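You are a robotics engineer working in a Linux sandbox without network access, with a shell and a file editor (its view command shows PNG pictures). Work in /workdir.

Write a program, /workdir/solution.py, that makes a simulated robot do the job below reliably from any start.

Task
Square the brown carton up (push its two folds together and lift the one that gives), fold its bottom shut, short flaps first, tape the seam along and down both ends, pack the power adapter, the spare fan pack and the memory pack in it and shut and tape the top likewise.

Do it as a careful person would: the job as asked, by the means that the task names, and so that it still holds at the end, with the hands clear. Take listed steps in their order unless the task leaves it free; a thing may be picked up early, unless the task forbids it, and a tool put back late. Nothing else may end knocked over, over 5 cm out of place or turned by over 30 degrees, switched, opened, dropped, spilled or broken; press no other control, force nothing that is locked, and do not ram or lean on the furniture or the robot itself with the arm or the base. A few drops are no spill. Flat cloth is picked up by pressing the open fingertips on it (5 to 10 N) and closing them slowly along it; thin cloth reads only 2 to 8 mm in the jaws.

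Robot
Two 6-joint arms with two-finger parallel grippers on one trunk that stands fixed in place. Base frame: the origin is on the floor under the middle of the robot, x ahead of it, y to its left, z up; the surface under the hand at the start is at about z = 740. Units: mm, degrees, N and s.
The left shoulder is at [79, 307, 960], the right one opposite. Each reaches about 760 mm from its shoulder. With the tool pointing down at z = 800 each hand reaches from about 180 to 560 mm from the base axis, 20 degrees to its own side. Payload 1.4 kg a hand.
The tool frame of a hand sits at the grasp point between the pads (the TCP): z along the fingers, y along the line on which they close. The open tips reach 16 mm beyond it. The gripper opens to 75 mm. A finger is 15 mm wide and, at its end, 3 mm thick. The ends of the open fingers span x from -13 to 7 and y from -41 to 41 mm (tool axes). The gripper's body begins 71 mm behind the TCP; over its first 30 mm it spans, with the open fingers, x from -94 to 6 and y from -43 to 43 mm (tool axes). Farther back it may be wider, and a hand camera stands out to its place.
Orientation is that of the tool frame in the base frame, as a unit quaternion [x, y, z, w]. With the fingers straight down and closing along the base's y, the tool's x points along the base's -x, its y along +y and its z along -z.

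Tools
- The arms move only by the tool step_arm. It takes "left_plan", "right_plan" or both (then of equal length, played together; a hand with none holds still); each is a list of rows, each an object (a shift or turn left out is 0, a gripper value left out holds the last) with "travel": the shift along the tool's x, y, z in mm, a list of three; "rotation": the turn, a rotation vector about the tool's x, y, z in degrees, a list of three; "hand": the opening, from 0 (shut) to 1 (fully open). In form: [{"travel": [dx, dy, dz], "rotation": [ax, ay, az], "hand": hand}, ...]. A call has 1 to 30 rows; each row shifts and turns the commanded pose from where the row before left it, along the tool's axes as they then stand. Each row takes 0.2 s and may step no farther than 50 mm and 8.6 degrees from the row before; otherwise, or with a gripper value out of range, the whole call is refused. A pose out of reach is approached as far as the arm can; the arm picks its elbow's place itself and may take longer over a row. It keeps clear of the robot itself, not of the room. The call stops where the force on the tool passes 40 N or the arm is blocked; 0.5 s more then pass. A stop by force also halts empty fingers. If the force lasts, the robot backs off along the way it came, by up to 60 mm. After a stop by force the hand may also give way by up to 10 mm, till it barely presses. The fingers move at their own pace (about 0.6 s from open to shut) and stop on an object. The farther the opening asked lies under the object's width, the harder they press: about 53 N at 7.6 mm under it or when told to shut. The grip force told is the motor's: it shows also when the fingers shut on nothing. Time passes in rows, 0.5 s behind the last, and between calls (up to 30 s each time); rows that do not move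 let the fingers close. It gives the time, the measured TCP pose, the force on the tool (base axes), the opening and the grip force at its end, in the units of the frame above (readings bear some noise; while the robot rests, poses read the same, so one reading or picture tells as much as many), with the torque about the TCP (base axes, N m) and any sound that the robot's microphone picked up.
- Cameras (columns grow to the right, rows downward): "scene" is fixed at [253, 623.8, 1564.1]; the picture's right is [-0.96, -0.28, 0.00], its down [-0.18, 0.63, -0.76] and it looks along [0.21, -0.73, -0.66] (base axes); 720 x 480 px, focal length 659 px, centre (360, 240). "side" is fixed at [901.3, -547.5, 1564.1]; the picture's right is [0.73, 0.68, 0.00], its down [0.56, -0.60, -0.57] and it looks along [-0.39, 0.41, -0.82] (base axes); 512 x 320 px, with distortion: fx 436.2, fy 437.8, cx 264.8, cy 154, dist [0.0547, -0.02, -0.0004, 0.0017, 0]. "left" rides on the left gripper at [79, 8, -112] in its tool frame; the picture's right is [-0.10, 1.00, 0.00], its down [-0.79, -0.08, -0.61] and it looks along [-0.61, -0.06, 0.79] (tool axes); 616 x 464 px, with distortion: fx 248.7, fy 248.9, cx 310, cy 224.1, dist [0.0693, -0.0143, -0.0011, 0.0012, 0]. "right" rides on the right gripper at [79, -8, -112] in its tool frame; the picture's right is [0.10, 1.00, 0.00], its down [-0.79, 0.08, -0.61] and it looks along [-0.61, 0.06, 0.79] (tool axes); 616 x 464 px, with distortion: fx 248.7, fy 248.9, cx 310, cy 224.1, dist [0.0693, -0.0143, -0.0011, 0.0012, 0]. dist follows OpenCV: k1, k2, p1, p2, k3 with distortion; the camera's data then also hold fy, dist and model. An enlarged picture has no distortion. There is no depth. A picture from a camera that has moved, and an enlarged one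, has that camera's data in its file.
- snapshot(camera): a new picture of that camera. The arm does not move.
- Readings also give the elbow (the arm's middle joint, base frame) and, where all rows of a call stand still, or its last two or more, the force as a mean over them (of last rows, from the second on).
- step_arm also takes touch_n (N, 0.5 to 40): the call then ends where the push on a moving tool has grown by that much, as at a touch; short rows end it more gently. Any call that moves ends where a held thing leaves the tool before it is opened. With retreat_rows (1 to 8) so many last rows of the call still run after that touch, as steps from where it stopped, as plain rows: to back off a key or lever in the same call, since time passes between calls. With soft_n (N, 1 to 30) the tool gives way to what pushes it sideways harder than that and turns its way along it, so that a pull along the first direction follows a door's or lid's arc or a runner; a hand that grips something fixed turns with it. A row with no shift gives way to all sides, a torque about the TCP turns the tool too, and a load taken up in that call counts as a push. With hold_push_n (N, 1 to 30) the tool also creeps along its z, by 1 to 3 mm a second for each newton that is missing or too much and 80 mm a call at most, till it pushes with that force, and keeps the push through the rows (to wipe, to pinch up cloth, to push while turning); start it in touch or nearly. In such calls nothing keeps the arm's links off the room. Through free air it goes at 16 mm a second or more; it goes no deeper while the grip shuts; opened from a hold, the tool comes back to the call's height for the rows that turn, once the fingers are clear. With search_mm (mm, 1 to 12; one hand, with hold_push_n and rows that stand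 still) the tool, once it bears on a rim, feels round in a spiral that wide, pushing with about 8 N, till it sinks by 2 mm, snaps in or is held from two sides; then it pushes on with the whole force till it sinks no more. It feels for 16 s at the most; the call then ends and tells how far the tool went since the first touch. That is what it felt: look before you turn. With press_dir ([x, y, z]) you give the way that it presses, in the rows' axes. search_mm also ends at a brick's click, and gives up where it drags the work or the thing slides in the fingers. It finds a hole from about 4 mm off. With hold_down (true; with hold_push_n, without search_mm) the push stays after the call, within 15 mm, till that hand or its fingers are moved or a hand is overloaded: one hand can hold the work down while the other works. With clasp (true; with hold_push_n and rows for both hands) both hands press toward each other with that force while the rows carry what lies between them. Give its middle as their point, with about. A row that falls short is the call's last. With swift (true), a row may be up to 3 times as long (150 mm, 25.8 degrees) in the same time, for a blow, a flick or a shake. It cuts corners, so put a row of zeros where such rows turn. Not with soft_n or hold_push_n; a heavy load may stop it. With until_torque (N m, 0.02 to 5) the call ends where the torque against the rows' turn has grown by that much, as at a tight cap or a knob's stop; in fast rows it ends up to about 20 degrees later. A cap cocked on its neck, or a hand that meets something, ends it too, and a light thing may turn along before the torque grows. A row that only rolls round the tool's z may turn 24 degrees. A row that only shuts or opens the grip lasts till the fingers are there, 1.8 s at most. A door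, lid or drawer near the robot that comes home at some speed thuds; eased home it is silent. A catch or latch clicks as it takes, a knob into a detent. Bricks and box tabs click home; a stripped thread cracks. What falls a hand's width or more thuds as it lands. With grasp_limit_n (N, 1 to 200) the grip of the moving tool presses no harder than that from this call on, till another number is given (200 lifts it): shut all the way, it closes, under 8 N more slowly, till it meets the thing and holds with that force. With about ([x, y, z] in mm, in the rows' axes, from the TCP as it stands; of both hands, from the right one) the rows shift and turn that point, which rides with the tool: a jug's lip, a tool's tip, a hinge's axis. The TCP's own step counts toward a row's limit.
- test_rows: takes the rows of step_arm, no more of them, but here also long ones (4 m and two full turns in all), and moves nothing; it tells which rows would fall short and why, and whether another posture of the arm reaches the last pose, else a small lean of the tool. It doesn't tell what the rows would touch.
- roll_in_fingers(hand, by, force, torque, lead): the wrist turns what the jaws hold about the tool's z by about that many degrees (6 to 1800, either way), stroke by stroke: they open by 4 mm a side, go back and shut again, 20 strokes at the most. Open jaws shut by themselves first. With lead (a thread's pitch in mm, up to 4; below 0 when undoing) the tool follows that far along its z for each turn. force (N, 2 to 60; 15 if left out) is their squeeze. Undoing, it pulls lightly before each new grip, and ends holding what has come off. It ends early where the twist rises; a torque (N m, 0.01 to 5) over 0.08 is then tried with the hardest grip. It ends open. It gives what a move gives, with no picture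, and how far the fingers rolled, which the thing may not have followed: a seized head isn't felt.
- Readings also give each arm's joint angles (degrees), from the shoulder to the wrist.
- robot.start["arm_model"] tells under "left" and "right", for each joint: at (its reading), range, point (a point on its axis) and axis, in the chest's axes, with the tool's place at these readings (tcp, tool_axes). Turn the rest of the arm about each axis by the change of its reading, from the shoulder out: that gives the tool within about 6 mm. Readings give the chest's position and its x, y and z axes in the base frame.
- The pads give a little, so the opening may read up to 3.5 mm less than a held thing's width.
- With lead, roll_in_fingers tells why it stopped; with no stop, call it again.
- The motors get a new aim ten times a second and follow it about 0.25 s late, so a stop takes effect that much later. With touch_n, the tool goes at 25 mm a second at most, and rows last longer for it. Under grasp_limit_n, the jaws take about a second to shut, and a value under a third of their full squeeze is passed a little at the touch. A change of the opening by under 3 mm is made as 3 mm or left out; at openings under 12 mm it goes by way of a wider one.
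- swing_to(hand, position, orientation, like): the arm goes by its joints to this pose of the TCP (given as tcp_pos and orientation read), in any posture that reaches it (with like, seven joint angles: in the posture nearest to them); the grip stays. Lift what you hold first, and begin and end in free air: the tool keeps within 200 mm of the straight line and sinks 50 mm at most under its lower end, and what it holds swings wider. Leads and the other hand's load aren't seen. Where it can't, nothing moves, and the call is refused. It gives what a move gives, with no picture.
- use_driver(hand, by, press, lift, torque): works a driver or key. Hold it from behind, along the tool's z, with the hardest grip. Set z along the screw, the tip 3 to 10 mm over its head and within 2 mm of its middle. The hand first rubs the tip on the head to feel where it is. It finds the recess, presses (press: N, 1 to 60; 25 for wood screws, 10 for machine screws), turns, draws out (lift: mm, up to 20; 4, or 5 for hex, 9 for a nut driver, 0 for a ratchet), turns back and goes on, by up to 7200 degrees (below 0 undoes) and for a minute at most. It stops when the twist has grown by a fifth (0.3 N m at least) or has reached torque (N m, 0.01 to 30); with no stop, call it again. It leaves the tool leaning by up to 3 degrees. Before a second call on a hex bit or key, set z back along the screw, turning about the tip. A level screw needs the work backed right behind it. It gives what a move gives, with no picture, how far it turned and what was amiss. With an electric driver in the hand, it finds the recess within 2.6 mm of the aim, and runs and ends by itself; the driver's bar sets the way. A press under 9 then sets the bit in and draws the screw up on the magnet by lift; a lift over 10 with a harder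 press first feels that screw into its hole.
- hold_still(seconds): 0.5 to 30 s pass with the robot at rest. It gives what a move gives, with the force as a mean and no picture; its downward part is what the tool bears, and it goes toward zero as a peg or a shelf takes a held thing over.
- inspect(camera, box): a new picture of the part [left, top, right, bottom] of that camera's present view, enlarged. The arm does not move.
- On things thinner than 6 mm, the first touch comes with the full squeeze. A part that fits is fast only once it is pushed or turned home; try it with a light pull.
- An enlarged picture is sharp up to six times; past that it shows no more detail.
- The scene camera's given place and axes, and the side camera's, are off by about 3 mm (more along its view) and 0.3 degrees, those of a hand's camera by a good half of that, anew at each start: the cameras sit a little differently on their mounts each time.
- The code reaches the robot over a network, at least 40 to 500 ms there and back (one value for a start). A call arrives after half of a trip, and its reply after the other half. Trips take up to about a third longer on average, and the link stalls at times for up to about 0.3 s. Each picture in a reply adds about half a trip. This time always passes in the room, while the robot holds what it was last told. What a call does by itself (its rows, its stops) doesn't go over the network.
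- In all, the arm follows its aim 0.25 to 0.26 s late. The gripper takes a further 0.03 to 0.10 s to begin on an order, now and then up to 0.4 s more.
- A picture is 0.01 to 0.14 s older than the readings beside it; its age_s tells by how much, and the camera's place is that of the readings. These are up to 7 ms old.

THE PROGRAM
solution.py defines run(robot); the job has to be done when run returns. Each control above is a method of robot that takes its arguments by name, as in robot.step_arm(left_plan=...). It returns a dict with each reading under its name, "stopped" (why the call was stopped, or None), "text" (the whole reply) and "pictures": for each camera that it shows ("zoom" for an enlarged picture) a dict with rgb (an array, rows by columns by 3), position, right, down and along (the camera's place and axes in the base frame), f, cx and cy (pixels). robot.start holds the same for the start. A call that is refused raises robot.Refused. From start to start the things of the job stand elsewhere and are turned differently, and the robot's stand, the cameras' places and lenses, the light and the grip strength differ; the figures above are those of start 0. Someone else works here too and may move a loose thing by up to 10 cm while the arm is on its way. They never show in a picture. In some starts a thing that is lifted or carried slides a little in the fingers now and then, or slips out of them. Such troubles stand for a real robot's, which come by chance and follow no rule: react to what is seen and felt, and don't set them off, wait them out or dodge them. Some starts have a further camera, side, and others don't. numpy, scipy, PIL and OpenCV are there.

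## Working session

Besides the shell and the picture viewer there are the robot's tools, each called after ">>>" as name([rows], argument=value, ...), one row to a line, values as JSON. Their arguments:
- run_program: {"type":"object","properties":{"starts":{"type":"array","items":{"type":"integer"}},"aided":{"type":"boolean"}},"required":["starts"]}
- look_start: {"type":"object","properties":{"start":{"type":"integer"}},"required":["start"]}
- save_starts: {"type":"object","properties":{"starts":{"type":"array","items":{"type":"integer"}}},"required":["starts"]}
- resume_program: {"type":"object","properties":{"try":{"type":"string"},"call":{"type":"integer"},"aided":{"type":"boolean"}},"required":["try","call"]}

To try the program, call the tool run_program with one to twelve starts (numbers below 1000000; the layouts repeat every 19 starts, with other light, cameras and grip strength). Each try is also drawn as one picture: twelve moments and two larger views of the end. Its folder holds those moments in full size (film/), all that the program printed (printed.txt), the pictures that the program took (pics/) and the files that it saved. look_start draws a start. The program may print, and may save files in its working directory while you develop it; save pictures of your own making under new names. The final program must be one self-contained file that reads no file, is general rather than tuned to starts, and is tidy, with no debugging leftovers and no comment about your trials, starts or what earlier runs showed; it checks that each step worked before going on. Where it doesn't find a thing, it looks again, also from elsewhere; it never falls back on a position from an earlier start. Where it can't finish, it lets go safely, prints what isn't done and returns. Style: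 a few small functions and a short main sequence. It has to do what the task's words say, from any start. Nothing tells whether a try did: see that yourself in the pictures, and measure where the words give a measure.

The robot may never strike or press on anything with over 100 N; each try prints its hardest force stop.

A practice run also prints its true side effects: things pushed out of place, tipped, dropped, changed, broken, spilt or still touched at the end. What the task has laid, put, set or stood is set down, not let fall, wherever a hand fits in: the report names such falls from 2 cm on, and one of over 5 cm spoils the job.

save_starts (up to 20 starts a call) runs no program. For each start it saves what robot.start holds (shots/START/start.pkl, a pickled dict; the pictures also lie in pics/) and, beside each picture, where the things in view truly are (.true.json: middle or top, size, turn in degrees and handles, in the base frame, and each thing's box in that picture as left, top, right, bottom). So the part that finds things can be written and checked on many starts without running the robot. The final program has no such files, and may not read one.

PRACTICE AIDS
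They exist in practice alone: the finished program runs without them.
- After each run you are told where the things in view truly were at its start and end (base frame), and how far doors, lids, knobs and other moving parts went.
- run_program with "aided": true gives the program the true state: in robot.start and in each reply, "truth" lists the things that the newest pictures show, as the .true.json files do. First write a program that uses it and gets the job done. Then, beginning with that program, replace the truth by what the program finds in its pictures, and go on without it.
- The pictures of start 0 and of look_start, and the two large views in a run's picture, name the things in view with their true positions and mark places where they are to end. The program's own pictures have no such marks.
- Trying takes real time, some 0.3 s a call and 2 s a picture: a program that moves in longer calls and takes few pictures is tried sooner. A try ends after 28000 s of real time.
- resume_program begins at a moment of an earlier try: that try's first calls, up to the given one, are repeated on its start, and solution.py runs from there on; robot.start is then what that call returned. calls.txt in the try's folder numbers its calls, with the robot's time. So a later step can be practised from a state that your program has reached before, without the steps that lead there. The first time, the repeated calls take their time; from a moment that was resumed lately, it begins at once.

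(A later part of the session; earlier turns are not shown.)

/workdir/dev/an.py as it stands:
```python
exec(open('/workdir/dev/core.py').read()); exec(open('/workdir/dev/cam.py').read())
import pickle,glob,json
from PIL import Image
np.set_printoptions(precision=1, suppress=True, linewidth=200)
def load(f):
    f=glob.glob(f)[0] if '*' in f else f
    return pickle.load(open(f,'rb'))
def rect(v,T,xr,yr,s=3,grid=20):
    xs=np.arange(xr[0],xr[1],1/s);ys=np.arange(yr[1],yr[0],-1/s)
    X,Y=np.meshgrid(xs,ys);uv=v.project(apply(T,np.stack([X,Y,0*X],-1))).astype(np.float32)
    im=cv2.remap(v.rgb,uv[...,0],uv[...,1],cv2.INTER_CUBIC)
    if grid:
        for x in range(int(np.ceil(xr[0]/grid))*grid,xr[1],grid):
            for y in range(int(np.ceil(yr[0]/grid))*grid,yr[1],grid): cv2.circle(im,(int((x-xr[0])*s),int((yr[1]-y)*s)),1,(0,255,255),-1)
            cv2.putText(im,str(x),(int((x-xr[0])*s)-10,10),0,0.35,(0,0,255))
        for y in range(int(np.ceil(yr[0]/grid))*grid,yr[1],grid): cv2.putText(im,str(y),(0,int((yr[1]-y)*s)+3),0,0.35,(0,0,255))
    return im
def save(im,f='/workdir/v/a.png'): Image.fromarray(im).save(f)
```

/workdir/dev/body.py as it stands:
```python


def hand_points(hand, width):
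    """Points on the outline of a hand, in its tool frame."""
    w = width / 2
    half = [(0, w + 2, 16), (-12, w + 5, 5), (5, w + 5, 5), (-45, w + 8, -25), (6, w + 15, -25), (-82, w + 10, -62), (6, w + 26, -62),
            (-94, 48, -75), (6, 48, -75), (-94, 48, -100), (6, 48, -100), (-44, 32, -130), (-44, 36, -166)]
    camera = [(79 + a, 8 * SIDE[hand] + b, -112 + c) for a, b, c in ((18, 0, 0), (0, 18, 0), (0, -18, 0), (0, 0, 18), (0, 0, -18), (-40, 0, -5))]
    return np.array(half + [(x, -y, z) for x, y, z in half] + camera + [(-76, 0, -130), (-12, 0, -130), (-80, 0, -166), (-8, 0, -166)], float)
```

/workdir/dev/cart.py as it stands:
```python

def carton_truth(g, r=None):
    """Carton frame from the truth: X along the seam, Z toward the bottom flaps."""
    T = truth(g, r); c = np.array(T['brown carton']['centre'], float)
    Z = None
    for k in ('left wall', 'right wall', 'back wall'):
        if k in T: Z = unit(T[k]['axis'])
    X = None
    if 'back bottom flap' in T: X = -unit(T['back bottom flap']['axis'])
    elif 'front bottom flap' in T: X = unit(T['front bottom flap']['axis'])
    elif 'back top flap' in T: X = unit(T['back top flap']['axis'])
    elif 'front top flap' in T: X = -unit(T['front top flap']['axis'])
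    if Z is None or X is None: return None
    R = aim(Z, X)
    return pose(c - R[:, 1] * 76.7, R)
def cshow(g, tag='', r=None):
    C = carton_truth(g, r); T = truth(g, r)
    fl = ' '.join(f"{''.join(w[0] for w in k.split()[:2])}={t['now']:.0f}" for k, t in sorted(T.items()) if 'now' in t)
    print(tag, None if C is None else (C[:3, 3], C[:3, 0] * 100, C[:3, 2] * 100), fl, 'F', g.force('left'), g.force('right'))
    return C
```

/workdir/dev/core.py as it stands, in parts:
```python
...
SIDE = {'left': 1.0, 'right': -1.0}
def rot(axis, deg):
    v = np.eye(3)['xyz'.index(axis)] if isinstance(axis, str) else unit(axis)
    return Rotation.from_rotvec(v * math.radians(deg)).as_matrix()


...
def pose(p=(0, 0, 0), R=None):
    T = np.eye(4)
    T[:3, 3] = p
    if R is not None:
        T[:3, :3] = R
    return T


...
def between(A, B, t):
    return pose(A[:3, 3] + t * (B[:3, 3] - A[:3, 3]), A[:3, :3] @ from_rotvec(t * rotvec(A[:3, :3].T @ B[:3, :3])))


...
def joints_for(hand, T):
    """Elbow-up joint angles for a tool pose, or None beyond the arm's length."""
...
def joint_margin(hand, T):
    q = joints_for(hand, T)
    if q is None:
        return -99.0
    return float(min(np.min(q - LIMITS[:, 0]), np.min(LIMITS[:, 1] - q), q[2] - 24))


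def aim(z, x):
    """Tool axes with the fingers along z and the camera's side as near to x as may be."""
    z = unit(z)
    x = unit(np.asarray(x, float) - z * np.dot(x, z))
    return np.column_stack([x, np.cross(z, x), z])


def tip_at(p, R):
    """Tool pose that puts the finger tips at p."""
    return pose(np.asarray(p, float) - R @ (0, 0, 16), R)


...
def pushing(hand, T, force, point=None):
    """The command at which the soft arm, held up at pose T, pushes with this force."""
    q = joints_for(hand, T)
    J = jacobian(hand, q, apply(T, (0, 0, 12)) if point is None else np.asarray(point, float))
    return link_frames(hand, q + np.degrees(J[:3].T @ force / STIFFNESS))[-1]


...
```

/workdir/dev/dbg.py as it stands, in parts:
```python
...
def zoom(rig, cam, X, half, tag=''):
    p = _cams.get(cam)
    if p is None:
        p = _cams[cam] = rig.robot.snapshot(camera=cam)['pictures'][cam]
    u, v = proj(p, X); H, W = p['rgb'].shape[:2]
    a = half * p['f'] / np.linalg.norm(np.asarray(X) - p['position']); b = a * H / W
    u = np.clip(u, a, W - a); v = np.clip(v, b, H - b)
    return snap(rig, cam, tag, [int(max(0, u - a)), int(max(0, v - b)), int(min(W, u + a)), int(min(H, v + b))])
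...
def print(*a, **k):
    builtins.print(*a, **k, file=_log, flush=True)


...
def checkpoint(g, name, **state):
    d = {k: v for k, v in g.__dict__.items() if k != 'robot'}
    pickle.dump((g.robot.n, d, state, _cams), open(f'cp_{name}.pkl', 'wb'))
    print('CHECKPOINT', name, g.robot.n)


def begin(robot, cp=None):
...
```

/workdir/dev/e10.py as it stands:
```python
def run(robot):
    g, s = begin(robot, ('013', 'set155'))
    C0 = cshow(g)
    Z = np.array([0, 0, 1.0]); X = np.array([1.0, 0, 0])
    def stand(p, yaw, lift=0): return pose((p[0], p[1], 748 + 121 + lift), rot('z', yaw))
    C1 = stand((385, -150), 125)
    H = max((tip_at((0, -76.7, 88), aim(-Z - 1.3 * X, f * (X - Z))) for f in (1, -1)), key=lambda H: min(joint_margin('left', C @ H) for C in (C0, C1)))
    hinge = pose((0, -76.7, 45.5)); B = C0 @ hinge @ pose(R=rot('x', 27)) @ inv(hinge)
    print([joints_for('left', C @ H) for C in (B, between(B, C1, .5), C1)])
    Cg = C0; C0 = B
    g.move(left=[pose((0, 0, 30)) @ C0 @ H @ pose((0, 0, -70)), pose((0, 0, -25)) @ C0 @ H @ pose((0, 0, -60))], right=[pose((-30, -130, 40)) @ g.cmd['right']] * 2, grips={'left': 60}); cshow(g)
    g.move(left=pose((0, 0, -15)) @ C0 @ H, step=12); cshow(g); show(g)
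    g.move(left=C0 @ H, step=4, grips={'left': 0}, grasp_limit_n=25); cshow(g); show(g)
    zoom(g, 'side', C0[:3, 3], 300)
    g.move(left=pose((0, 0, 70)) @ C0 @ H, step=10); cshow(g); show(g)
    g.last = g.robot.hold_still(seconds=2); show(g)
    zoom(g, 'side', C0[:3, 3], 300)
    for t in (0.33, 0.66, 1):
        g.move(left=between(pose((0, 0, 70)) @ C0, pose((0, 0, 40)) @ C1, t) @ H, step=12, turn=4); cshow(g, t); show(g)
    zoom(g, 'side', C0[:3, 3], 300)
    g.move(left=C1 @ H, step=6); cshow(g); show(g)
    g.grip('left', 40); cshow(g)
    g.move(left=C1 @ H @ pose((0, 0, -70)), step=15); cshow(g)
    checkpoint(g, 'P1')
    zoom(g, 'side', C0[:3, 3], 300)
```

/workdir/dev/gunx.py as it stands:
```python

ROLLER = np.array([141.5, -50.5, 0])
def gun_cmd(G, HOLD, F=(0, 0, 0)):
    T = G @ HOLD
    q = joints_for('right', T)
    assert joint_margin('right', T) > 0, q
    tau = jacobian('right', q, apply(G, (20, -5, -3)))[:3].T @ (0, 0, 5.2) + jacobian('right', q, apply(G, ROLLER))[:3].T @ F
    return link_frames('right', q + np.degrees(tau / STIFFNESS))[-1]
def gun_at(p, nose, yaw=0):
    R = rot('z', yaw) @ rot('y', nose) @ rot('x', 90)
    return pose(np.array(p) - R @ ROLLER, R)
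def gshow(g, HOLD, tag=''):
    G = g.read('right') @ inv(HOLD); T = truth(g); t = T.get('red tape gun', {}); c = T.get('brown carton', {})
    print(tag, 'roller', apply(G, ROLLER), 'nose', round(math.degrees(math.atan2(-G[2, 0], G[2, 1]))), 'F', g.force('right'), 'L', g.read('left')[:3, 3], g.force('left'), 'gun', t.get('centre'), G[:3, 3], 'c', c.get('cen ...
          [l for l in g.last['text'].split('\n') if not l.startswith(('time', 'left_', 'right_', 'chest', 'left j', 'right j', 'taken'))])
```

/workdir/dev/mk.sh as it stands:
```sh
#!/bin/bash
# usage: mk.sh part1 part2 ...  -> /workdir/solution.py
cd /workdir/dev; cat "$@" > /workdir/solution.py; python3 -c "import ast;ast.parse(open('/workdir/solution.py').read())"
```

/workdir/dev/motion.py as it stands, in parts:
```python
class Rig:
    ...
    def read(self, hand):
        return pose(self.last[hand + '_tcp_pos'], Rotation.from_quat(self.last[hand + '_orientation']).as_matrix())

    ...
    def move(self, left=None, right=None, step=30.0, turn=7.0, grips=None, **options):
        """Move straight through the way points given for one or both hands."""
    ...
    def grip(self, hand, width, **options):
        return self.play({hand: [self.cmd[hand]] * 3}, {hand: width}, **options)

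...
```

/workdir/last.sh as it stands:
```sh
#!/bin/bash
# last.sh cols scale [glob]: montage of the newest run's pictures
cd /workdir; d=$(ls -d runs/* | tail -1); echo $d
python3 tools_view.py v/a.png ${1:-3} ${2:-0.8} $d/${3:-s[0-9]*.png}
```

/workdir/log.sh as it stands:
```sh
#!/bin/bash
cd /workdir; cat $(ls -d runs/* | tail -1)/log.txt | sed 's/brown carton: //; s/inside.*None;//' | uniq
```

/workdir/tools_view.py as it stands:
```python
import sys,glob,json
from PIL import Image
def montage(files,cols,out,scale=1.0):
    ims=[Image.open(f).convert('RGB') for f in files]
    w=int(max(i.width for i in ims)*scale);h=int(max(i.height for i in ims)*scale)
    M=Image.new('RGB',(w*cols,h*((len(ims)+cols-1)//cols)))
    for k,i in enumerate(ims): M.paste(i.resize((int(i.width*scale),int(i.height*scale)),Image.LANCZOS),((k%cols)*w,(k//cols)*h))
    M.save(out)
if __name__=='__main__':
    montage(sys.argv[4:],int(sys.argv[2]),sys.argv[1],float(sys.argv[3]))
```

>>> resume_program(try="013_start15", call=36, aided=true)

```text
start 15: the program ran to its end; ended at 111 s after 15 calls; force stops 0; side effects: parcel back bottom is still touched; picture: runs/023_start15/film.png
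truly, at the start (base frame, mm): brown carton middle [375.0, -129.0, 750.0], turned -90.0 degrees; power adapter middle [526.0, 106.0, 763.0], turned -71.0 degrees; brown carton inside top [335.0, -129.0, 826.0], turned -90.0 degrees; spare fan pack middle [302.0, 67.0, 761.0], turned -155.0 degrees; memory pack middle [420.0, 240.0, 757.0], turned -104.0 degrees; brown carton back wall middle [375.0, -279.0, 759.0], turned to 178.0 degrees (shut 90.0, open 0.0); grey work board middle [405.0, -204.0, 744.0], turned -90.0 degrees; brown carton back bottom flap middle [292.0, -279.0, 759.0], turned to 0.0 degrees (shut 90.0, open 0.0); brown carton right wall middle [375.0, -314.0, 752.0], turned to 2.0 degrees (shut 90.0, open 0.0); brown carton back top flap middle [459.0, -278.0, 759.0], turned to 0.0 degrees (shut 90.0, open 0.0); brown carton right bottom flap middle [296.0, -314.0, 752.0], turned to -0.0 degrees (shut 90.0, open 0.0); brown carton left wall middle [375.0, -94.0, 756.0], turned to 2.0 degrees (shut 90.0, open 0.0); brown carton front bottom flap middle [291.0, -129.0, 750.0], turned to 0.0 degrees (shut 90.0, open 0.0); brown carton right top flap middle [455.0, -313.0, 752.0], turned to -0.0 degrees (shut 90.0, open 0.0); brown carton front top flap middle [459.0, -128.0, 750.0], turned to 0.0 degrees (shut 90.0, open 0.0); brown carton left bottom flap middle [295.0, -94.0, 756.0], turned to 0.0 degrees (shut 90.0, open 0.0)
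truly, at the end (base frame, mm): brown carton middle [383.0, -114.0, 834.0], turned -64.0 degrees; power adapter middle [526.0, 106.0, 763.0], turned -71.0 degrees; brown carton inside top [408.0, -102.0, 916.0], turned -64.0 degrees; spare fan pack middle [300.0, 85.0, 761.0], turned -158.0 degrees; memory pack middle [420.0, 240.0, 757.0], turned -104.0 degrees; brown carton back bottom flap middle [431.0, -90.0, 1002.0], turned to -1.5 degrees (shut 90.0, open 0.0); brown carton back wall middle [483.0, -65.0, 940.0], turned to 89.7 degrees (shut 90.0, open 0.0); brown carton left bottom flap middle [335.0, -13.0, 945.0], turned to 1.3 degrees (shut 90.0, open 0.0); brown carton left wall middle [385.0, 11.0, 887.0], turned to 90.3 degrees (shut 90.0, open 0.0); brown carton front bottom flap middle [331.0, -139.0, 895.0], turned to 0.4 degrees (shut 90.0, open 0.0); brown carton right bottom flap middle [432.0, -214.0, 945.0], turned to -0.0 degrees (shut 90.0, open 0.0); brown carton back top flap middle [535.0, -40.0, 880.0], turned to 0.0 degrees (shut 90.0, open 0.0); brown carton right wall middle [481.0, -191.0, 887.0], turned to 90.3 degrees (shut 90.0, open 0.0); brown carton left top flap middle [434.0, 35.0, 830.0], turned to -0.4 degrees (shut 90.0, open 0.0); brown carton front top flap middle [436.0, -89.0, 775.0], turned to 3.0 degrees (shut 90.0, open 0.0); brown carton right top flap middle [531.0, -167.0, 829.0], turned to -0.0 degrees (shut 90.0, open 0.0)
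truly, parts that move: brown carton back wall turns from 90 (shut) to 0 (open) degrees: 178 at the start, 89.7 to 178 on the way, 89.7 at the end; brown carton back bottom flap turns from 90 (shut) to 0 (open) degrees: 0 at the start, -13.6 to 3 on the way, -1.5 at the end; brown carton right wall turns from 90 (shut) to 0 (open) degrees: 2 at the start, 2 to 90.3 on the way, 90.3 at the end; brown carton back top flap turns from 90 (shut) to 0 (open) degrees: 0 at the start, 0 to 0 on the way, 0 at the end; brown carton right bottom flap turns from 90 (shut) to 0 (open) degrees: -0 at the start, -0 to -0 on the way, -0 at the end; brown carton left wall turns from 90 (shut) to 0 (open) degrees: 2 at the start, 2 to 90.3 on the way, 90.3 at the end; brown carton front bottom flap turns from 90 (shut) to 0 (open) degrees: 0 at the start, 0 to 0.4 on the way, 0.4 at the end; brown carton right top flap turns from 90 (shut) to 0 (open) degrees: -0 at the start, -0 to -0 on the way, -0 at the end
```

```bash
cd /workdir; ./log.sh | sed 's/array//g; s/| r .*//'; ./last.sh 2 1.0
```

```text
 (([367. , -96. , 826.7]), ([-5. , 99.9,  0. ]), ([-99.9,  -5. ,   0. ])) bb=-0 bt=0 bw=91 fb=0 lb=1 lt=1 lw=89 rb=-0 rt=-0 rw=89 F [-0.1 -1.5 -0.2] [-0.3 -0.2 -0.7]
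[([ 73.1,  14.2, 144. , -51.1, 109.5, -62.1]), ([ 57.7,  12.9, 117.2, -12.9,  96.8, -32.3]), ([44. , 26.9, 87.6, 13.6, 81.3, -6.7])]
 (([367. , -96. , 826.7]), ([-5. , 99.9,  0. ]), ([-99.9,  -5. ,   0. ])) bb=-0 bt=0 bw=91 fb=0 ft=0 lb=1 lt=1 lw=89 rb=-0 rt=-0 rw=89 F [-1.6  0.4  1.3] [0.  0.6 0.4]
 (([367. , -96. , 826.7]), ([-5. , 99.9,  0. ]), ([-99.9,  -5. ,   0. ])) bb=-0 bt=0 bw=91 fb=0 ft=0 lb=1 lt=1 lw=89 rb=-0 rt=-0 rw=89 F [0.2 1.2 1.4] [-1.   0.2 -0.6]
 t=91.7 | l [272.6 -87.2 912.6] err [-1.8  0.7  0.5] [-0.3  0.2 -0. ] F [0.2 1.2 1.4] w 60.3 
 (([368.1, -94.9, 831.6]), ([-4. , 99.9, -0. ]), ([-99.8,  -4. ,   4. ])) bb=-1 bt=0 bw=91 fb=0 ft=0 lb=1 lt=1 lw=89 rb=-0 rt=-0 rw=89 F [-0.4 -2.1 -1.5] [-0.6  0.8  0.4]
 t=93.4 | l [273.8 -85.2 920. ] err [-0.6  2.7 -7.1] [1.3 0.5 0.1] F [-0.4 -2.1 -1.5] w 32.5 
 (([344.1, -91.4, 868.7]), ([-5.4, 99.9,  0.2]), ([-90.7,  -5. ,  41.9])) bb=-2 bt=0 bw=92 fb=0 lb=1 lt=1 lw=88 rb=-0 rt=-0 rw=88 F [ 0.2  1.3 -1.3] [-0.1  0.5 -0.8]
 t=96.3 | l [274.4 -85.3 987.5] err [-0.   2.6 -9.6] [1.8 0.2 0.2] F [ 0.2  1.3 -1.3] w 2.9 
 t=99.0 | l [274.4 -85.4 987.7] err [-0.   2.5 -9.4] [1.8 0.2 0.2] F [ 0.4 -0.1 -1. ] w 2.9 
0.33 (([378.8, -86.9, 886.2]), ([-21.7,  97.2,  -9.2]), ([-81.9, -13. ,  55.9])) bb=-8 bt=0 bw=99 fb=0 lb=1 lt=1 lw=81 rb=-0 rt=-0 rw=81 F [-0.4  0.8  0.7] [ 0.2 -0.4 -0.2]
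 t=101.2 | l [ 336.7  -93.3 1020.1] err [4.2 3.2 4.9] [ 0.9 -2.5  0.4] F [-0.4  0.8  0.7] w 3.0 
0.66 (([412. , -80.5, 892. ]), ([-37.1,  92.2, -11. ]), ([-69.8, -19.9,  68.8])) bb=-13 bt=0 bw=106 fb=0 lb=1 lt=1 lw=74 rb=-0 rt=-0 rw=74 F [-0.5  1.6  1.3] [ 0.4  0.2 -1.4]
 t=103.6 | l [ 398.7  -96.4 1035.4] err [ 9.2  1.9 17. ] [ 0.4 -5.2  0. ] F [-0.5  1.6  1.3] w 4.5 
1 (([443.3, -75.6, 891.8]), ([-44.3,  89.4,  -6.9]), ([-54.9, -21. ,  80.9])) bb=-14 bt=0 bw=110 fb=0 lb=1 lt=-0 lw=70 rb=-0 rt=-0 rw=70 F [-0.1  0.3  2.4] [ 0.1  0.5 -0.5]
 t=105.5 | l [ 458.7  -96.5 1035.9] err [18.1 -0.9 29.1] [-1.3 -8.2 -0.4] F [-0.1  0.3  2.4] w 7.4 
 (([450.3, -82. , 885.6]), ([-43.7,  89.9,  -0.3]), ([-50.1, -24. ,  83.1])) bb=-8 bt=0 bw=107 fb=0 lb=1 lt=-0 lw=73 rb=-0 rt=-0 rw=73 F [ 2.1 -1.3  7. ] [ 0.3  0.  -0.2]
 t=107.9 | l [ 465.6 -105.6 1023.5] err [ 25.  -10.   56.7] [ -4.6 -10.8  -0.4] F [ 2.1 -1.3  7. ] w 8.6 
 (([445.4, -85.5, 886. ]), ([-43.2,  90.2,   0.1]), ([-54., -26.,  80.])) bb=3 bt=0 bw=106 fb=0 ft=7 lb=1 lt=-0 lw=74 rb=-0 rt=-0 rw=74 F [ 0.3 -0.2  3.4] [-0.3  0.2 -0.4]
 (([433. , -90.1, 887. ]), ([-43.3,  90.1,   0.2]), ([-62.2, -30.1,  72.3])) bb=-2 bt=0 bw=90 fb=0 ft=3 lb=1 lt=-0 lw=90 rb=-0 rt=-0 rw=90 F [ 1.9 -2.   1.1] [-0.3 -0.3 -0.7]
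CHECKPOINT P1 50
runs/023_start15
```

View /workdir/v/a.png

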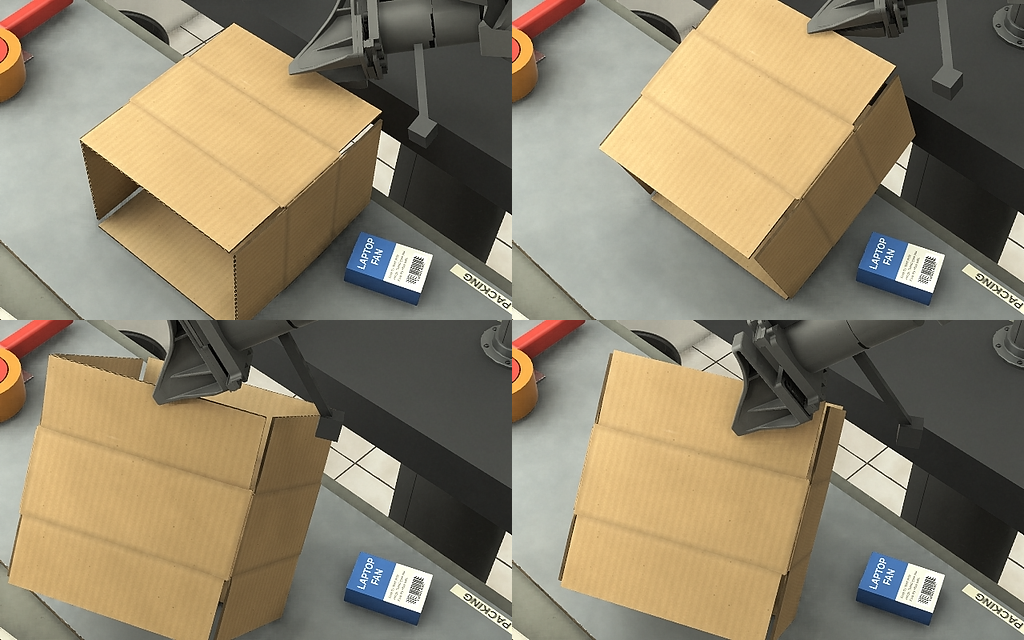

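```bash
cd /workdir/dev; python3 - <<'E'
s=open('e10.py').read()
s=s.replace("grasp_limit_n=25","grasp_limit_n=40")
s=s.replace("g.move(left=pose((0, 0, 70)) @ C0 @ H, step=10)","g.grip('left', 0); up = pose((0, 0, 930 - C0[2, 3])) @ C0; g.move(left=up @ H, step=10)")
s=s.replace("between(pose((0, 0, 70)) @ C0, pose((0, 0, 40)) @ C1, t)","between(up, pose((0, 0, 50)) @ C1, t)")
open('e10.py','w').write(s)
E
./mk.sh core.py motion.py dbg.py body.py cart.py e10.py
```

```text
(no output)
```

>>> resume_program(try="013_start15", call=36, aided=true)

```text
start 15: the program ran to its end; ended at 114 s after 16 calls; force stops 0; side effects: none; picture: runs/024_start15/film.png
truly, at the start (base frame, mm): brown carton middle [375.0, -129.0, 750.0], turned -90.0 degrees; power adapter middle [526.0, 106.0, 763.0], turned -71.0 degrees; brown carton inside top [335.0, -129.0, 826.0], turned -90.0 degrees; spare fan pack middle [302.0, 67.0, 761.0], turned -155.0 degrees; memory pack middle [420.0, 240.0, 757.0], turned -104.0 degrees; brown carton back wall middle [375.0, -279.0, 759.0], turned to 178.0 degrees (shut 90.0, open 0.0); grey work board middle [405.0, -204.0, 744.0], turned -90.0 degrees; brown carton back bottom flap middle [292.0, -279.0, 759.0], turned to 0.0 degrees (shut 90.0, open 0.0); brown carton right wall middle [375.0, -314.0, 752.0], turned to 2.0 degrees (shut 90.0, open 0.0); brown carton back top flap middle [459.0, -278.0, 759.0], turned to 0.0 degrees (shut 90.0, open 0.0); brown carton right bottom flap middle [296.0, -314.0, 752.0], turned to -0.0 degrees (shut 90.0, open 0.0); brown carton left wall middle [375.0, -94.0, 756.0], turned to 2.0 degrees (shut 90.0, open 0.0); brown carton front bottom flap middle [291.0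, -129.0, 750.0], turned to 0.0 degrees (shut 90.0, open 0.0); brown carton right top flap middle [455.0, -313.0, 752.0], turned to -0.0 degrees (shut 90.0, open 0.0); brown carton front top flap middle [459.0, -128.0, 750.0], turned to 0.0 degrees (shut 90.0, open 0.0); brown carton left bottom flap middle [295.0, -94.0, 756.0], turned to 0.0 degrees (shut 90.0, open 0.0)
truly, at the end (base frame, mm): brown carton middle [330.0, -181.0, 869.0], turned -53.0 degrees; power adapter middle [526.0, 106.0, 763.0], turned -71.0 degrees; brown carton inside top [391.0, -134.0, 909.0], turned -53.0 degrees; spare fan pack middle [300.0, 85.0, 761.0], turned -158.0 degrees; memory pack middle [420.0, 240.0, 757.0], turned -104.0 degrees; brown carton back bottom flap middle [462.0, -98.0, 953.0], turned to -3.5 degrees (shut 90.0, open 0.0); brown carton left bottom flap middle [328.0, -52.0, 949.0], turned to 1.3 degrees (shut 90.0, open 0.0); brown carton front bottom flap middle [330.0, -181.0, 953.0], turned to 0.4 degrees (shut 90.0, open 0.0); brown carton back wall middle [460.0, -99.0, 869.0], turned to 95.4 degrees (shut 90.0, open 0.0); brown carton left wall middle [328.0, -51.0, 869.0], turned to 84.6 degrees (shut 90.0, open 0.0); brown carton right bottom flap middle [462.0, -229.0, 949.0], turned to -0.0 degrees (shut 90.0, open 0.0); brown carton right wall middle [463.0, -229.0, 869.0], turned to 84.6 degrees (shut 90.0, open 0.0); brown carton left top flap middle [328.0, -51.0, 790.0], turned to 1.1 degrees (shut 90.0, open 0.0); brown carton back top flap middle [460.0, -100.0, 786.0], turned to 0.2 degrees (shut 90.0, open 0.0); red tape gun middle [402.0, -512.0, 777.0], turned 6.0 degrees; brown carton front top flap middle [331.0, -180.0, 786.0], turned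 to 1.4 degrees (shut 90.0, open 0.0)
truly, parts that move: brown carton back wall turns from 90 (shut) to 0 (open) degrees: 178 at the start, 90.6 to 178 on the way, 95.4 at the end; brown carton back bottom flap turns from 90 (shut) to 0 (open) degrees: 0 at the start, -18.5 to 0.3 on the way, -3.5 at the end; brown carton right wall turns from 90 (shut) to 0 (open) degrees: 2 at the start, 2 to 89.4 on the way, 84.6 at the end; brown carton back top flap turns from 90 (shut) to 0 (open) degrees: 0 at the start, 0 to 0.2 on the way, 0.2 at the end; brown carton right bottom flap turns from 90 (shut) to 0 (open) degrees: -0 at the start, -0 to -0 on the way, -0 at the end; brown carton left wall turns from 90 (shut) to 0 (open) degrees: 2 at the start, 2 to 89.4 on the way, 84.6 at the end; brown carton front bottom flap turns from 90 (shut) to 0 (open) degrees: 0 at the start, 0 to 0.4 on the way, 0.4 at the end; brown carton right top flap turns from 90 (shut) to 0 (open) degrees: -0 at the start, -0 to -0 on the way, -0 at the end
```

```bash
cd /workdir; ./log.sh | sed 's/array//g; s/| r .*//'; ./last.sh 2 1.0
```

```text
 (([367. , -96. , 826.7]), ([-5. , 99.9,  0. ]), ([-99.9,  -5. ,   0. ])) bb=-0 bt=0 bw=91 fb=0 lb=1 lt=1 lw=89 rb=-0 rt=-0 rw=89 F [-0.1 -1.5 -0.2] [-0.3 -0.2 -0.7]
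[([ 73.1,  14.2, 144. , -51.1, 109.5, -62.1]), ([ 57.7,  12.9, 117.2, -12.9,  96.8, -32.3]), ([44. , 26.9, 87.6, 13.6, 81.3, -6.7])]
 (([367. , -96. , 826.7]), ([-5. , 99.9,  0. ]), ([-99.9,  -5. ,   0. ])) bb=-0 bt=0 bw=91 fb=0 ft=0 lb=1 lt=1 lw=89 rb=-0 rt=-0 rw=89 F [-0.6  0.5  1.2] [0.1 0.5 0.4]
 (([367. , -96. , 826.7]), ([-5. , 99.9,  0. ]), ([-99.9,  -5. ,   0. ])) bb=-0 bt=0 bw=91 fb=0 ft=0 lb=1 lt=1 lw=89 rb=-0 rt=-0 rw=89 F [-0.2  1.4  0.6] [-0.9  0.1 -0.6]
 t=91.7 | l [273.  -87.4 912.9] err [-1.4  0.5  0.8] [-0.2  0.1  0.1] F [-0.2  1.4  0.6] w 60.3 
 (([367.6, -94.8, 833.6]), ([-4. , 99.9, -0. ]), ([-99.7,  -4. ,   6. ])) bb=-1 bt=0 bw=91 fb=0 ft=0 lb=1 lt=1 lw=89 rb=-0 rt=-0 rw=89 F [-1.6  0.5 -0.3] [-0.5  0.8  0.4]
 t=93.2 | l [273.  -85.8 920.6] err [-1.4  2.1 -6.5] [1.3 0.6 0.2] F [-1.6  0.5 -0.3] w 24.5 
 (([338.2, -92. , 914.9]), ([-6.1, 99.8,  1. ]), ([-92.3,  -6. ,  38.1])) bb=-5 bt=0 bw=92 fb=0 ft=1 lb=1 lt=1 lw=88 rb=-0 rt=-0 rw=88 F [-0.4  1.1 -1.5] [ 0.3  0.2 -1. ]
 t=98.4 | l [ 273.8  -86.9 1030.3] err [ -0.6   1.  -12.4] [1.8 1.  0.2] F [-0.4  1.1 -1.5] w 2.7 
 t=101.1 | l [ 274.   -86.9 1030.4] err [ -0.4   1.  -12.3] [1.8 1.  0.2] F [ 0.4 -0.1 -2.2] w 2.7 
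0.33 (([ 350.2, -109.2,  909.7]), ([-23.4,  97. ,  -6.7]), ([-73., -13.,  67.])) bb=-5 bt=0 bw=92 fb=0 ft=1 lb=1 lt=1 lw=88 rb=-0 rt=-0 rw=88 F [-1.4  1.8 -1.5] [ 0.5  0.2 -1.4]
 t=103.3 | l [ 328.4  -94.  1040.6] err [-4.1  2.5 -8.5] [1.6 0.7 0.1] F [-1.4  1.8 -1.5] w 2.7 
0.66 (([ 366.1, -126.2,  900.7]), ([-41.6,  90.6,  -7.3]), ([-43.9, -13. ,  88.9])) bb=-5 bt=0 bw=92 fb=0 ft=1 lb=1 lt=1 lw=88 rb=-0 rt=-0 rw=88 F [-2.4  2.  -2.2] [ 0.   0.6 -0.6]
 t=105.3 | l [ 385.7  -95.1 1032.1] err [-3.8  3.2 -8.4] [ 1.4  0.9 -0.3] F [-2.4  2.  -2.2] w 2.7 
1 (([ 382.5, -145.2,  893. ]), ([-58.8,  80.9,  -0.8]), ([-11. ,  -7. ,  99.1])) bb=-6 bt=0 bw=92 fb=0 ft=1 lb=1 lt=1 lw=88 rb=-0 rt=-0 rw=88 F [-1.5  0.8 -1.1] [ 0.4 -0.1 -0.2]
 t=107.2 | l [ 437.2  -92.  1009.6] err [-3.4  3.6 -7.2] [ 1.3  0.7 -0.1] F [-1.5  0.8 -1.1] w 2.7 
 (([ 385.9, -138.8,  875. ]), ([-58.8,  80.8,  -3.2]), ([-4. ,  1. , 99.9])) bb=0 bt=0 bw=98 fb=0 ft=6 lb=1 lt=1 lw=82 rb=-0 rt=-0 rw=82 F [0.3 2.3 2.5] [-0.1  0.   0.1]
 t=110.0 | l [448.1 -95.5 983.2] err [ 7.5  0.1 16.4] [-1.2 -2.4  0.5] F [0.3 2.3 2.5] w 2.9 
 (([ 391. , -136.8,  869. ]), ([-58.9,  80.8,  -0. ]), ([  0.,   0., 100.])) bb=-4 bt=0 bw=98 fb=0 ft=1 lb=1 lt=1 lw=82 rb=-0 rt=-0 rw=82 F [0.7 0.9 0.3] [-0.3 -0.3 -0.7]
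 (([ 391.4, -135. ,  869. ]), ([-60.,  80.,  -0.]), ([  0.,   0., 100.])) bb=-4 bt=0 bw=95 fb=0 ft=1 lb=1 lt=1 lw=85 rb=-0 rw=85 F [ 1.  -1.9  0.6] [-1.5  0.1 -0.6]
CHECKPOINT P1 51
runs/024_start15
```

View /workdir/v/a.png

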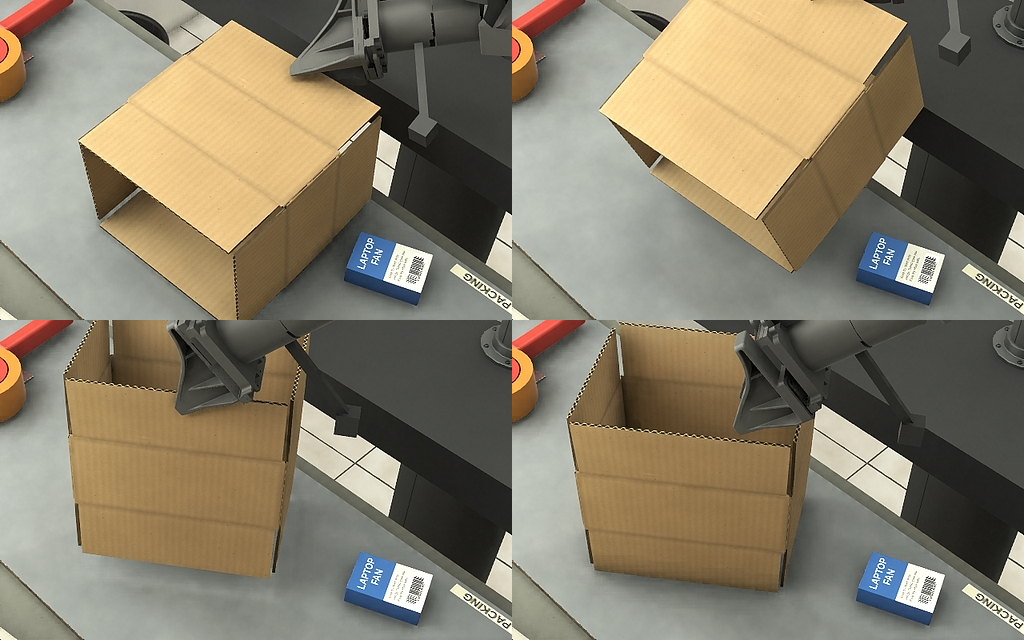

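```bash
cd /workdir/dev; cat > t.py <<'E'
exec(open('/workdir/dev/an.py').read()); exec(open('/workdir/dev/gunx.py').read()); exec(open('/workdir/dev/body.py').read())
def hold(al,hx):
    al=math.radians(al); return tip_at((hx, -17.5, -15), aim((math.sin(al), 0, -math.cos(al)), (-1, 0, 0)))
def path(c,psi,top,n0):
    d=np.array([math.cos(math.radians(psi)),math.sin(math.radians(psi)),0]); c=np.array([c[0],c[1],top])
    return [gun_at(c+d*x+(0,0,z),n,psi) for x,z,n in ((145,-35,n0),(125,0,n0),(100,12,65),(0,12,55),(-110,12,45),(-125,-45,42),(-125,-45,60))]
for top in (918,843):
  for c in ((360,-130),(400,-200),(470,-250),(380,-330)):
    for n0 in (90,80):
      res=[]
      for al in (0,10,20,30,40):
        for hx in (-45,-70):
          for psi in range(-40,70,10):
            H=hold(al,hx)
            res.append((round(min(joint_margin('right',G@H) for G in path(c,psi,top,n0))),al,hx,psi))
      print(top,c,n0,sorted(res)[::-1][:4])
E
time python3 t.py
```

```text
918 (360, -130) 90 [(5, 10, -45, 0), (-2, 20, -45, 0), (-2, 10, -70, 0), (-12, 20, -70, 0)]
918 (360, -130) 80 [(6, 10, -45, 0), (6, 10, -70, 0), (5, 20, -45, 0), (3, 20, -70, 0)]
918 (400, -200) 90 [(-9, 20, -45, -20), (-13, 20, -70, -20), (-14, 10, -45, -20), (-16, 30, -45, -20)]
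918 (400, -200) 80 [(9, 20, -45, -10), (6, 30, -45, -10), (5, 10, -45, -10), (-2, 40, -45, -10)]
918 (470, -250) 90 [(-12, 20, -45, -30), (-18, 10, -45, -30), (-19, 10, -70, -30), (-24, 30, -45, -40)]
918 (470, -250) 80 [(5, 10, -70, -20), (3, 10, -45, -20), (1, 20, -45, -20), (-10, 30, -45, -30)]
918 (380, -330) 90 [(-23, 20, -45, -40), (-23, 10, -45, -40), (-26, 10, -70, -40), (-31, 20, -45, -30)]
918 (380, -330) 80 [(-23, 20, -45, -40), (-23, 10, -45, -40), (-26, 10, -70, -40), (-31, 20, -45, -30)]
843 (360, -130) 90 [(-6, 10, -70, 0), (-11, 10, -45, 0), (-12, 20, -45, 0), (-16, 20, -70, 0)]
843 (360, -130) 80 [(-3, 40, -45, 10), (-3, 30, -45, 10), (-3, 20, -45, 10), (-6, 10, -70, 0)]
843 (400, -200) 90 [(4, 10, -45, -10), (1, 30, -45, -10), (1, 10, -70, -10), (0, 20, -70, -10)]
843 (400, -200) 80 [(6, 30, -70, -10), (5, 10, -70, -10), (4, 10, -45, -10), (3, 20, -70, -10)]
843 (470, -250) 90 [(-10, 30, -45, -30), (-12, 30, -70, -30), (-13, 20, -70, -30), (-14, 20, -45, -30)]
843 (470, -250) 80 [(-1, 40, -45, -20), (-1, 40, -70, -20), (-2, 30, -70, -20), (-6, 30, -45, -20)]
843 (380, -330) 90 [(-7, 10, -45, -30), (-9, 20, -45, -30), (-15, 30, -45, -30), (-17, 10, -70, -30)]
843 (380, -330) 80 [(-6, 10, -45, -30), (-9, 20, -45, -30), (-13, 20, -45, -20), (-15, 30, -45, -20)]
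real	0m1.114s
user	0m1.252s
sys	0m0.048s
```

```bash
cd /workdir/dev; cat > t.py <<'E'
exec(open('/workdir/dev/an.py').read()); exec(open('/workdir/dev/gunx.py').read()); exec(open('/workdir/dev/body.py').read())
def hold(al,hx,f=-1):
    al=math.radians(al); return tip_at((hx, -17.5, -15), aim((math.sin(al), 0, -math.cos(al)), (f, 0, 0)))
def path(c,psi,top,n0):
    d=np.array([math.cos(math.radians(psi)),math.sin(math.radians(psi)),0]); c=np.array([c[0],c[1],top])
    return [gun_at(c+d*x+(0,0,z),n,psi) for x,z,n in ((145,-35,n0),(125,0,n0),(100,12,65),(0,12,55),(-110,12,45),(-125,-45,42),(-125,-45,60))]
for top,c,al,psi in ((918,(400,-200),20,-15),(843,(400,-200),20,-10),(843,(380,-330),10,-35)):
    for G in path(c,psi,top,90): print(joints_for('right',G@hold(al,-45)))
    print()
for top in (918,843):
  for c in ((360,-130),(400,-200),(470,-250),(380,-330),(526,-230)):
      res=[]
      for al in (-20,0,10,20,30):
        for hx in (-45,-70):
          for psi in range(-180,180,10):
            H=hold(al,hx,1)
            res.append((round(min(joint_margin('right',G@H) for G in path(c,psi,top,100))),al,hx,psi))
      print(top,c,sorted(res)[::-1][:4])
E
time python3 t.py
```

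```text
[-13.4  51.3  43.6  80.8  20.1  94.6]
[-13.4  45.6  45.7  84.2  20.1  94.8]
[-12.8   8.  101.5  40.2  21.   95.6]
[-11.4 -24.5 134.3  27.9  22.3  97.8]
[ -4.2 -70.7 153.5  37.4  28.7 106.1]
[  1.3 -92.1 168.4  38.1  33.8 109.7]
[ -7.6 -56.5 156.5  35.6  24.5 105.5]

[-11.6  60.2  44.   80.2  20.1  85.3]
[-11.7  52.5  50.5  81.6  20.1  85.1]
[-12.2  17.2 106.3  37.2  19.2  83.9]
[-13.5 -12.  141.1  24.6  18.2  80.8]
[-19.3 -52.9 162.2  51.1  14.9  63.4]
[-22.9 -51.  176.1  45.5  13.4  49.9]
[-16.7 -32.  163.4  37.2  17.6  70.4]

[-36.7  51.5  68.   69.8  10.1  80.6]
[-36.7  44.3  72.7  72.7  10.1  80.1]
[-37.3  16.4 114.1  37.1   9.3  77.2]
[-38.7 -10.4 145.4  30.6   8.4  69.1]
[-45.8 -31.7 163.1  76.2   8.   16.7]
[-50.8   0.6 173.9  56.7  10.7 -10.2]
[-42.9 -18.3 165.8  50.5   9.1  41.4]

918 (360, -130) [(29, 10, -45, -50), (29, 0, -45, -60), (29, 0, -70, -60), (28, 20, -45, -40)]
918 (400, -200) [(33, 0, -70, -70), (29, 10, -45, -60), (29, 10, -70, -60), (29, 0, -45, -70)]
918 (470, -250) [(39, 0, -70, -80), (35, 10, -45, -70), (35, 10, -70, -70), (35, 0, -45, -90)]
918 (380, -330) [(28, 0, -70, -90), (25, 20, -45, -70), (25, 0, -45, -90), (25, 0, -45, -100)]
918 (526, -230) [(42, 0, -70, -80), (41, 10, -45, -70), (41, 10, -70, -70), (40, 20, -45, -70)]
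843 (360, -130) [(27, 30, -45, -30), (26, 30, -45, -40), (26, 30, -70, -30), (26, 20, -70, -40)]
843 (400, -200) [(28, 30, -45, -50), (27, 20, -45, -60), (27, 20, -70, -50), (26, 30, -70, -50)]
843 (470, -250) [(35, 30, -45, -60), (34, 20, -45, -70), (34, 10, -45, -80), (33, 30, -70, -60)]
843 (380, -330) [(24, 30, -45, -70), (23, 30, -45, -60), (23, 20, -70, -70), (22, 30, -45, -80)]
843 (526, -230) [(40, 20, -45, -70), (39, 10, -45, -80), (39, 10, -70, -70), (38, 20, -70, -70)]
real	0m1.998s
user	0m2.141s
sys	0m0.032s
```

```bash
cd /workdir/dev; cat > e12.py <<'E'
def run(robot):
    g, s = begin(robot, ('024', 'P1'))
    C = cshow(g); C = pose((394, -140, 869), rot('z', 125))
    X, Y, Z = np.eye(3)
    def short(hand, a, r=58, off=6):
        s = SIDE[hand]; t = math.radians(a)
        lean = math.radians(55 - a * 0.12 if hand == 'left' else 20)
        R = aim((-s * math.sin(lean), 0, -math.cos(lean)), X)
        T = C @ tip_at((s * (111.75 - r * math.sin(t) + off * math.cos(t)), 0, 41.5 + r * math.cos(t) + off * math.sin(t)), R)
        F = min(max(a, 0) / 25, 1) * 2.5
        return pushing(hand, T, C[:3, :3] @ np.array([-s * math.cos(t), 0, -math.sin(t)]) * F)
    print([joints_for(h, short(h, a)) for h in SIDE for a in (-20, 60, 120)])
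    g.move(left=pose((0, 0, 30)) @ g.cmd['left'])
    g.move(pose((0, 0, 70)) @ short('left', -25), pose((0, 0, 50)) @ short('right', -25), grips={'left': 0, 'right': 0})
    g.move(short('left', -25), short('right', -25)); cshow(g)
    for a in range(0, 126, 15):
        g.move(short('left', a), short('right', a), step=8); cshow(g, a)
    zoom(g, 'side', C[:3, 3] + (0, 0, 50), 300)
    g.move(pose((0, 0, 150)) @ short('left', 90), pose((0, 0, 110)) @ short('right', 90), step=12); cshow(g, 'off')
    checkpoint(g, 'short')
    zoom(g, 'side', C[:3, 3] + (0, 0, 50), 300)
E
./mk.sh core.py motion.py dbg.py body.py cart.py e12.py
```

```text
(no output)
```

>>> resume_program(try="024_start15", call=51, aided=true)

```text
start 15: the program crashed; ended at 113 s after 0 calls; force stops 0; side effects: none; picture: runs/025_start15/film.png
truly, at the start (base frame, mm): brown carton middle [375.0, -129.0, 750.0], turned -90.0 degrees; power adapter middle [526.0, 106.0, 763.0], turned -71.0 degrees; brown carton inside top [335.0, -129.0, 826.0], turned -90.0 degrees; spare fan pack middle [302.0, 67.0, 761.0], turned -155.0 degrees; memory pack middle [420.0, 240.0, 757.0], turned -104.0 degrees; brown carton back wall middle [375.0, -279.0, 759.0], turned to 178.0 degrees (shut 90.0, open 0.0); grey work board middle [405.0, -204.0, 744.0], turned -90.0 degrees; brown carton back bottom flap middle [292.0, -279.0, 759.0], turned to 0.0 degrees (shut 90.0, open 0.0); brown carton right wall middle [375.0, -314.0, 752.0], turned to 2.0 degrees (shut 90.0, open 0.0); brown carton back top flap middle [459.0, -278.0, 759.0], turned to 0.0 degrees (shut 90.0, open 0.0); brown carton right bottom flap middle [296.0, -314.0, 752.0], turned to -0.0 degrees (shut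 90.0, open 0.0); brown carton left wall middle [375.0, -94.0, 756.0], turned to 2.0 degrees (shut 90.0, open 0.0); brown carton front bottom flap middle [291.0, -129.0, 750.0], turned to 0.0 degrees (shut 90.0, open 0.0); brown carton right top flap middle [455.0, -313.0, 752.0], turned to -0.0 degrees (shut 90.0, open 0.0); brown carton front top flap middle [459.0, -128.0, 750.0], turned to 0.0 degrees (shut 90.0, open 0.0); brown carton left bottom flap middle [295.0, -94.0, 756.0], turned to 0.0 degrees (shut 90.0, open 0.0)
truly, at the end (base frame, mm): brown carton middle [330.0, -181.0, 869.0], turned -53.0 degrees; power adapter middle [526.0, 106.0, 763.0], turned -71.0 degrees; brown carton inside top [391.0, -134.0, 909.0], turned -53.0 degrees; spare fan pack middle [300.0, 85.0, 761.0], turned -158.0 degrees; memory pack middle [420.0, 240.0, 757.0], turned -104.0 degrees; brown carton back bottom flap middle [462.0, -98.0, 953.0], turned to -3.5 degrees (shut 90.0, open 0.0); brown carton left bottom flap middle [328.0, -52.0, 949.0], turned to 1.3 degrees (shut 90.0, open 0.0); brown carton front bottom flap middle [330.0, -181.0, 953.0], turned to 0.4 degrees (shut 90.0, open 0.0); brown carton back wall middle [460.0, -99.0, 869.0], turned to 95.4 degrees (shut 90.0, open 0.0); brown carton left wall middle [328.0, -51.0, 869.0], turned to 84.6 degrees (shut 90.0, open 0.0); brown carton right bottom flap middle [462.0, -229.0, 949.0], turned to -0.0 degrees (shut 90.0, open 0.0); brown carton right wall middle [463.0, -229.0, 869.0], turned to 84.6 degrees (shut 90.0, open 0.0); brown carton left top flap middle [328.0, -51.0, 790.0], turned to 1.1 degrees (shut 90.0, open 0.0); brown carton back top flap middle [460.0, -100.0, 786.0], turned to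 0.2 degrees (shut 90.0, open 0.0); red tape gun middle [402.0, -512.0, 777.0], turned 6.0 degrees; brown carton front top flap middle [331.0, -180.0, 786.0], turned to 1.4 degrees (shut 90.0, open 0.0)
truly, parts that move: brown carton back wall turns from 90 (shut) to 0 (open) degrees: 178 at the start, 90.6 to 178 on the way, 95.4 at the end; brown carton back bottom flap turns from 90 (shut) to 0 (open) degrees: 0 at the start, -18.5 to 0.3 on the way, -3.5 at the end; brown carton right wall turns from 90 (shut) to 0 (open) degrees: 2 at the start, 2 to 89.4 on the way, 84.6 at the end; brown carton back top flap turns from 90 (shut) to 0 (open) degrees: 0 at the start, 0 to 0.2 on the way, 0.2 at the end; brown carton right bottom flap turns from 90 (shut) to 0 (open) degrees: -0 at the start, -0 to -0 on the way, -0 at the end; brown carton left wall turns from 90 (shut) to 0 (open) degrees: 2 at the start, 2 to 89.4 on the way, 84.6 at the end; brown carton front bottom flap turns from 90 (shut) to 0 (open) degrees: 0 at the start, 0 to 0.4 on the way, 0.4 at the end; brown carton right top flap turns from 90 (shut) to 0 (open) degrees: -0 at the start, -0 to -0 on the way, -0 at the end
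Traceback (most recent call last):
  File "solution.py", line 337, in run
    print([joints_for(h, short(h, a)) for h in SIDE for a in (-20, 60, 120)])
                         ~~~~~^^^^^^
  File "solution.py", line 336, in short
    return pushing(hand, T, C[:3, :3] @ np.array([-s * math.cos(t), 0, -math.sin(t)]) * F)
  File "solution.py", line 121, in pushing
    J = jacobian(hand, q, apply(T, (0, 0, 12)) if point is None else np.asarray(point, float))
  File "solution.py", line 112, in jacobian
    f = link_frames(hand, q)
  File "solution.py", line 55, in link_frames
    T = pose((60, 300 * SIDE[hand], 960), rot('z', s * q[0]))
                                                       ~^^^
TypeError: 'NoneType' object is not subscriptable
```

```bash
cd /workdir; ./log.sh | sed 's/array//g; s/| r .*//'; ./last.sh 2 1.0
```

```text
 (([ 391.4, -135. ,  869. ]), ([-60.,  80.,  -0.]), ([  0.,   0., 100.])) bb=-4 bt=0 bw=95 fb=0 ft=1 lb=1 lt=1 lw=85 rb=-0 rw=85 F [ 1.  -1.9  0.6] [-1.5  0.1 -0.6]
runs/025_start15Traceback (most recent call last):
  File "/workdir/tools_view.py", line 10, in <module>
    montage(sys.argv[4:],int(sys.argv[2]),sys.argv[1],float(sys.argv[3]))
    ~~~~~~~^^^^^^^^^^^^^^^^^^^^^^^^^^^^^^^^^^^^^^^^^^^^^^^^^^^^^^^^^^^^^^
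  File "/workdir/tools_view.py", line 4, in montage
    ims=[Image.open(f).convert('RGB') for f in files]
         ~~~~~~~~~~^^^
    fp = builtins.open(filename, "rb")
FileNotFoundError: [Errno 2] No such file or directory: 'runs/025_start15/s[0-9]*.png'
```

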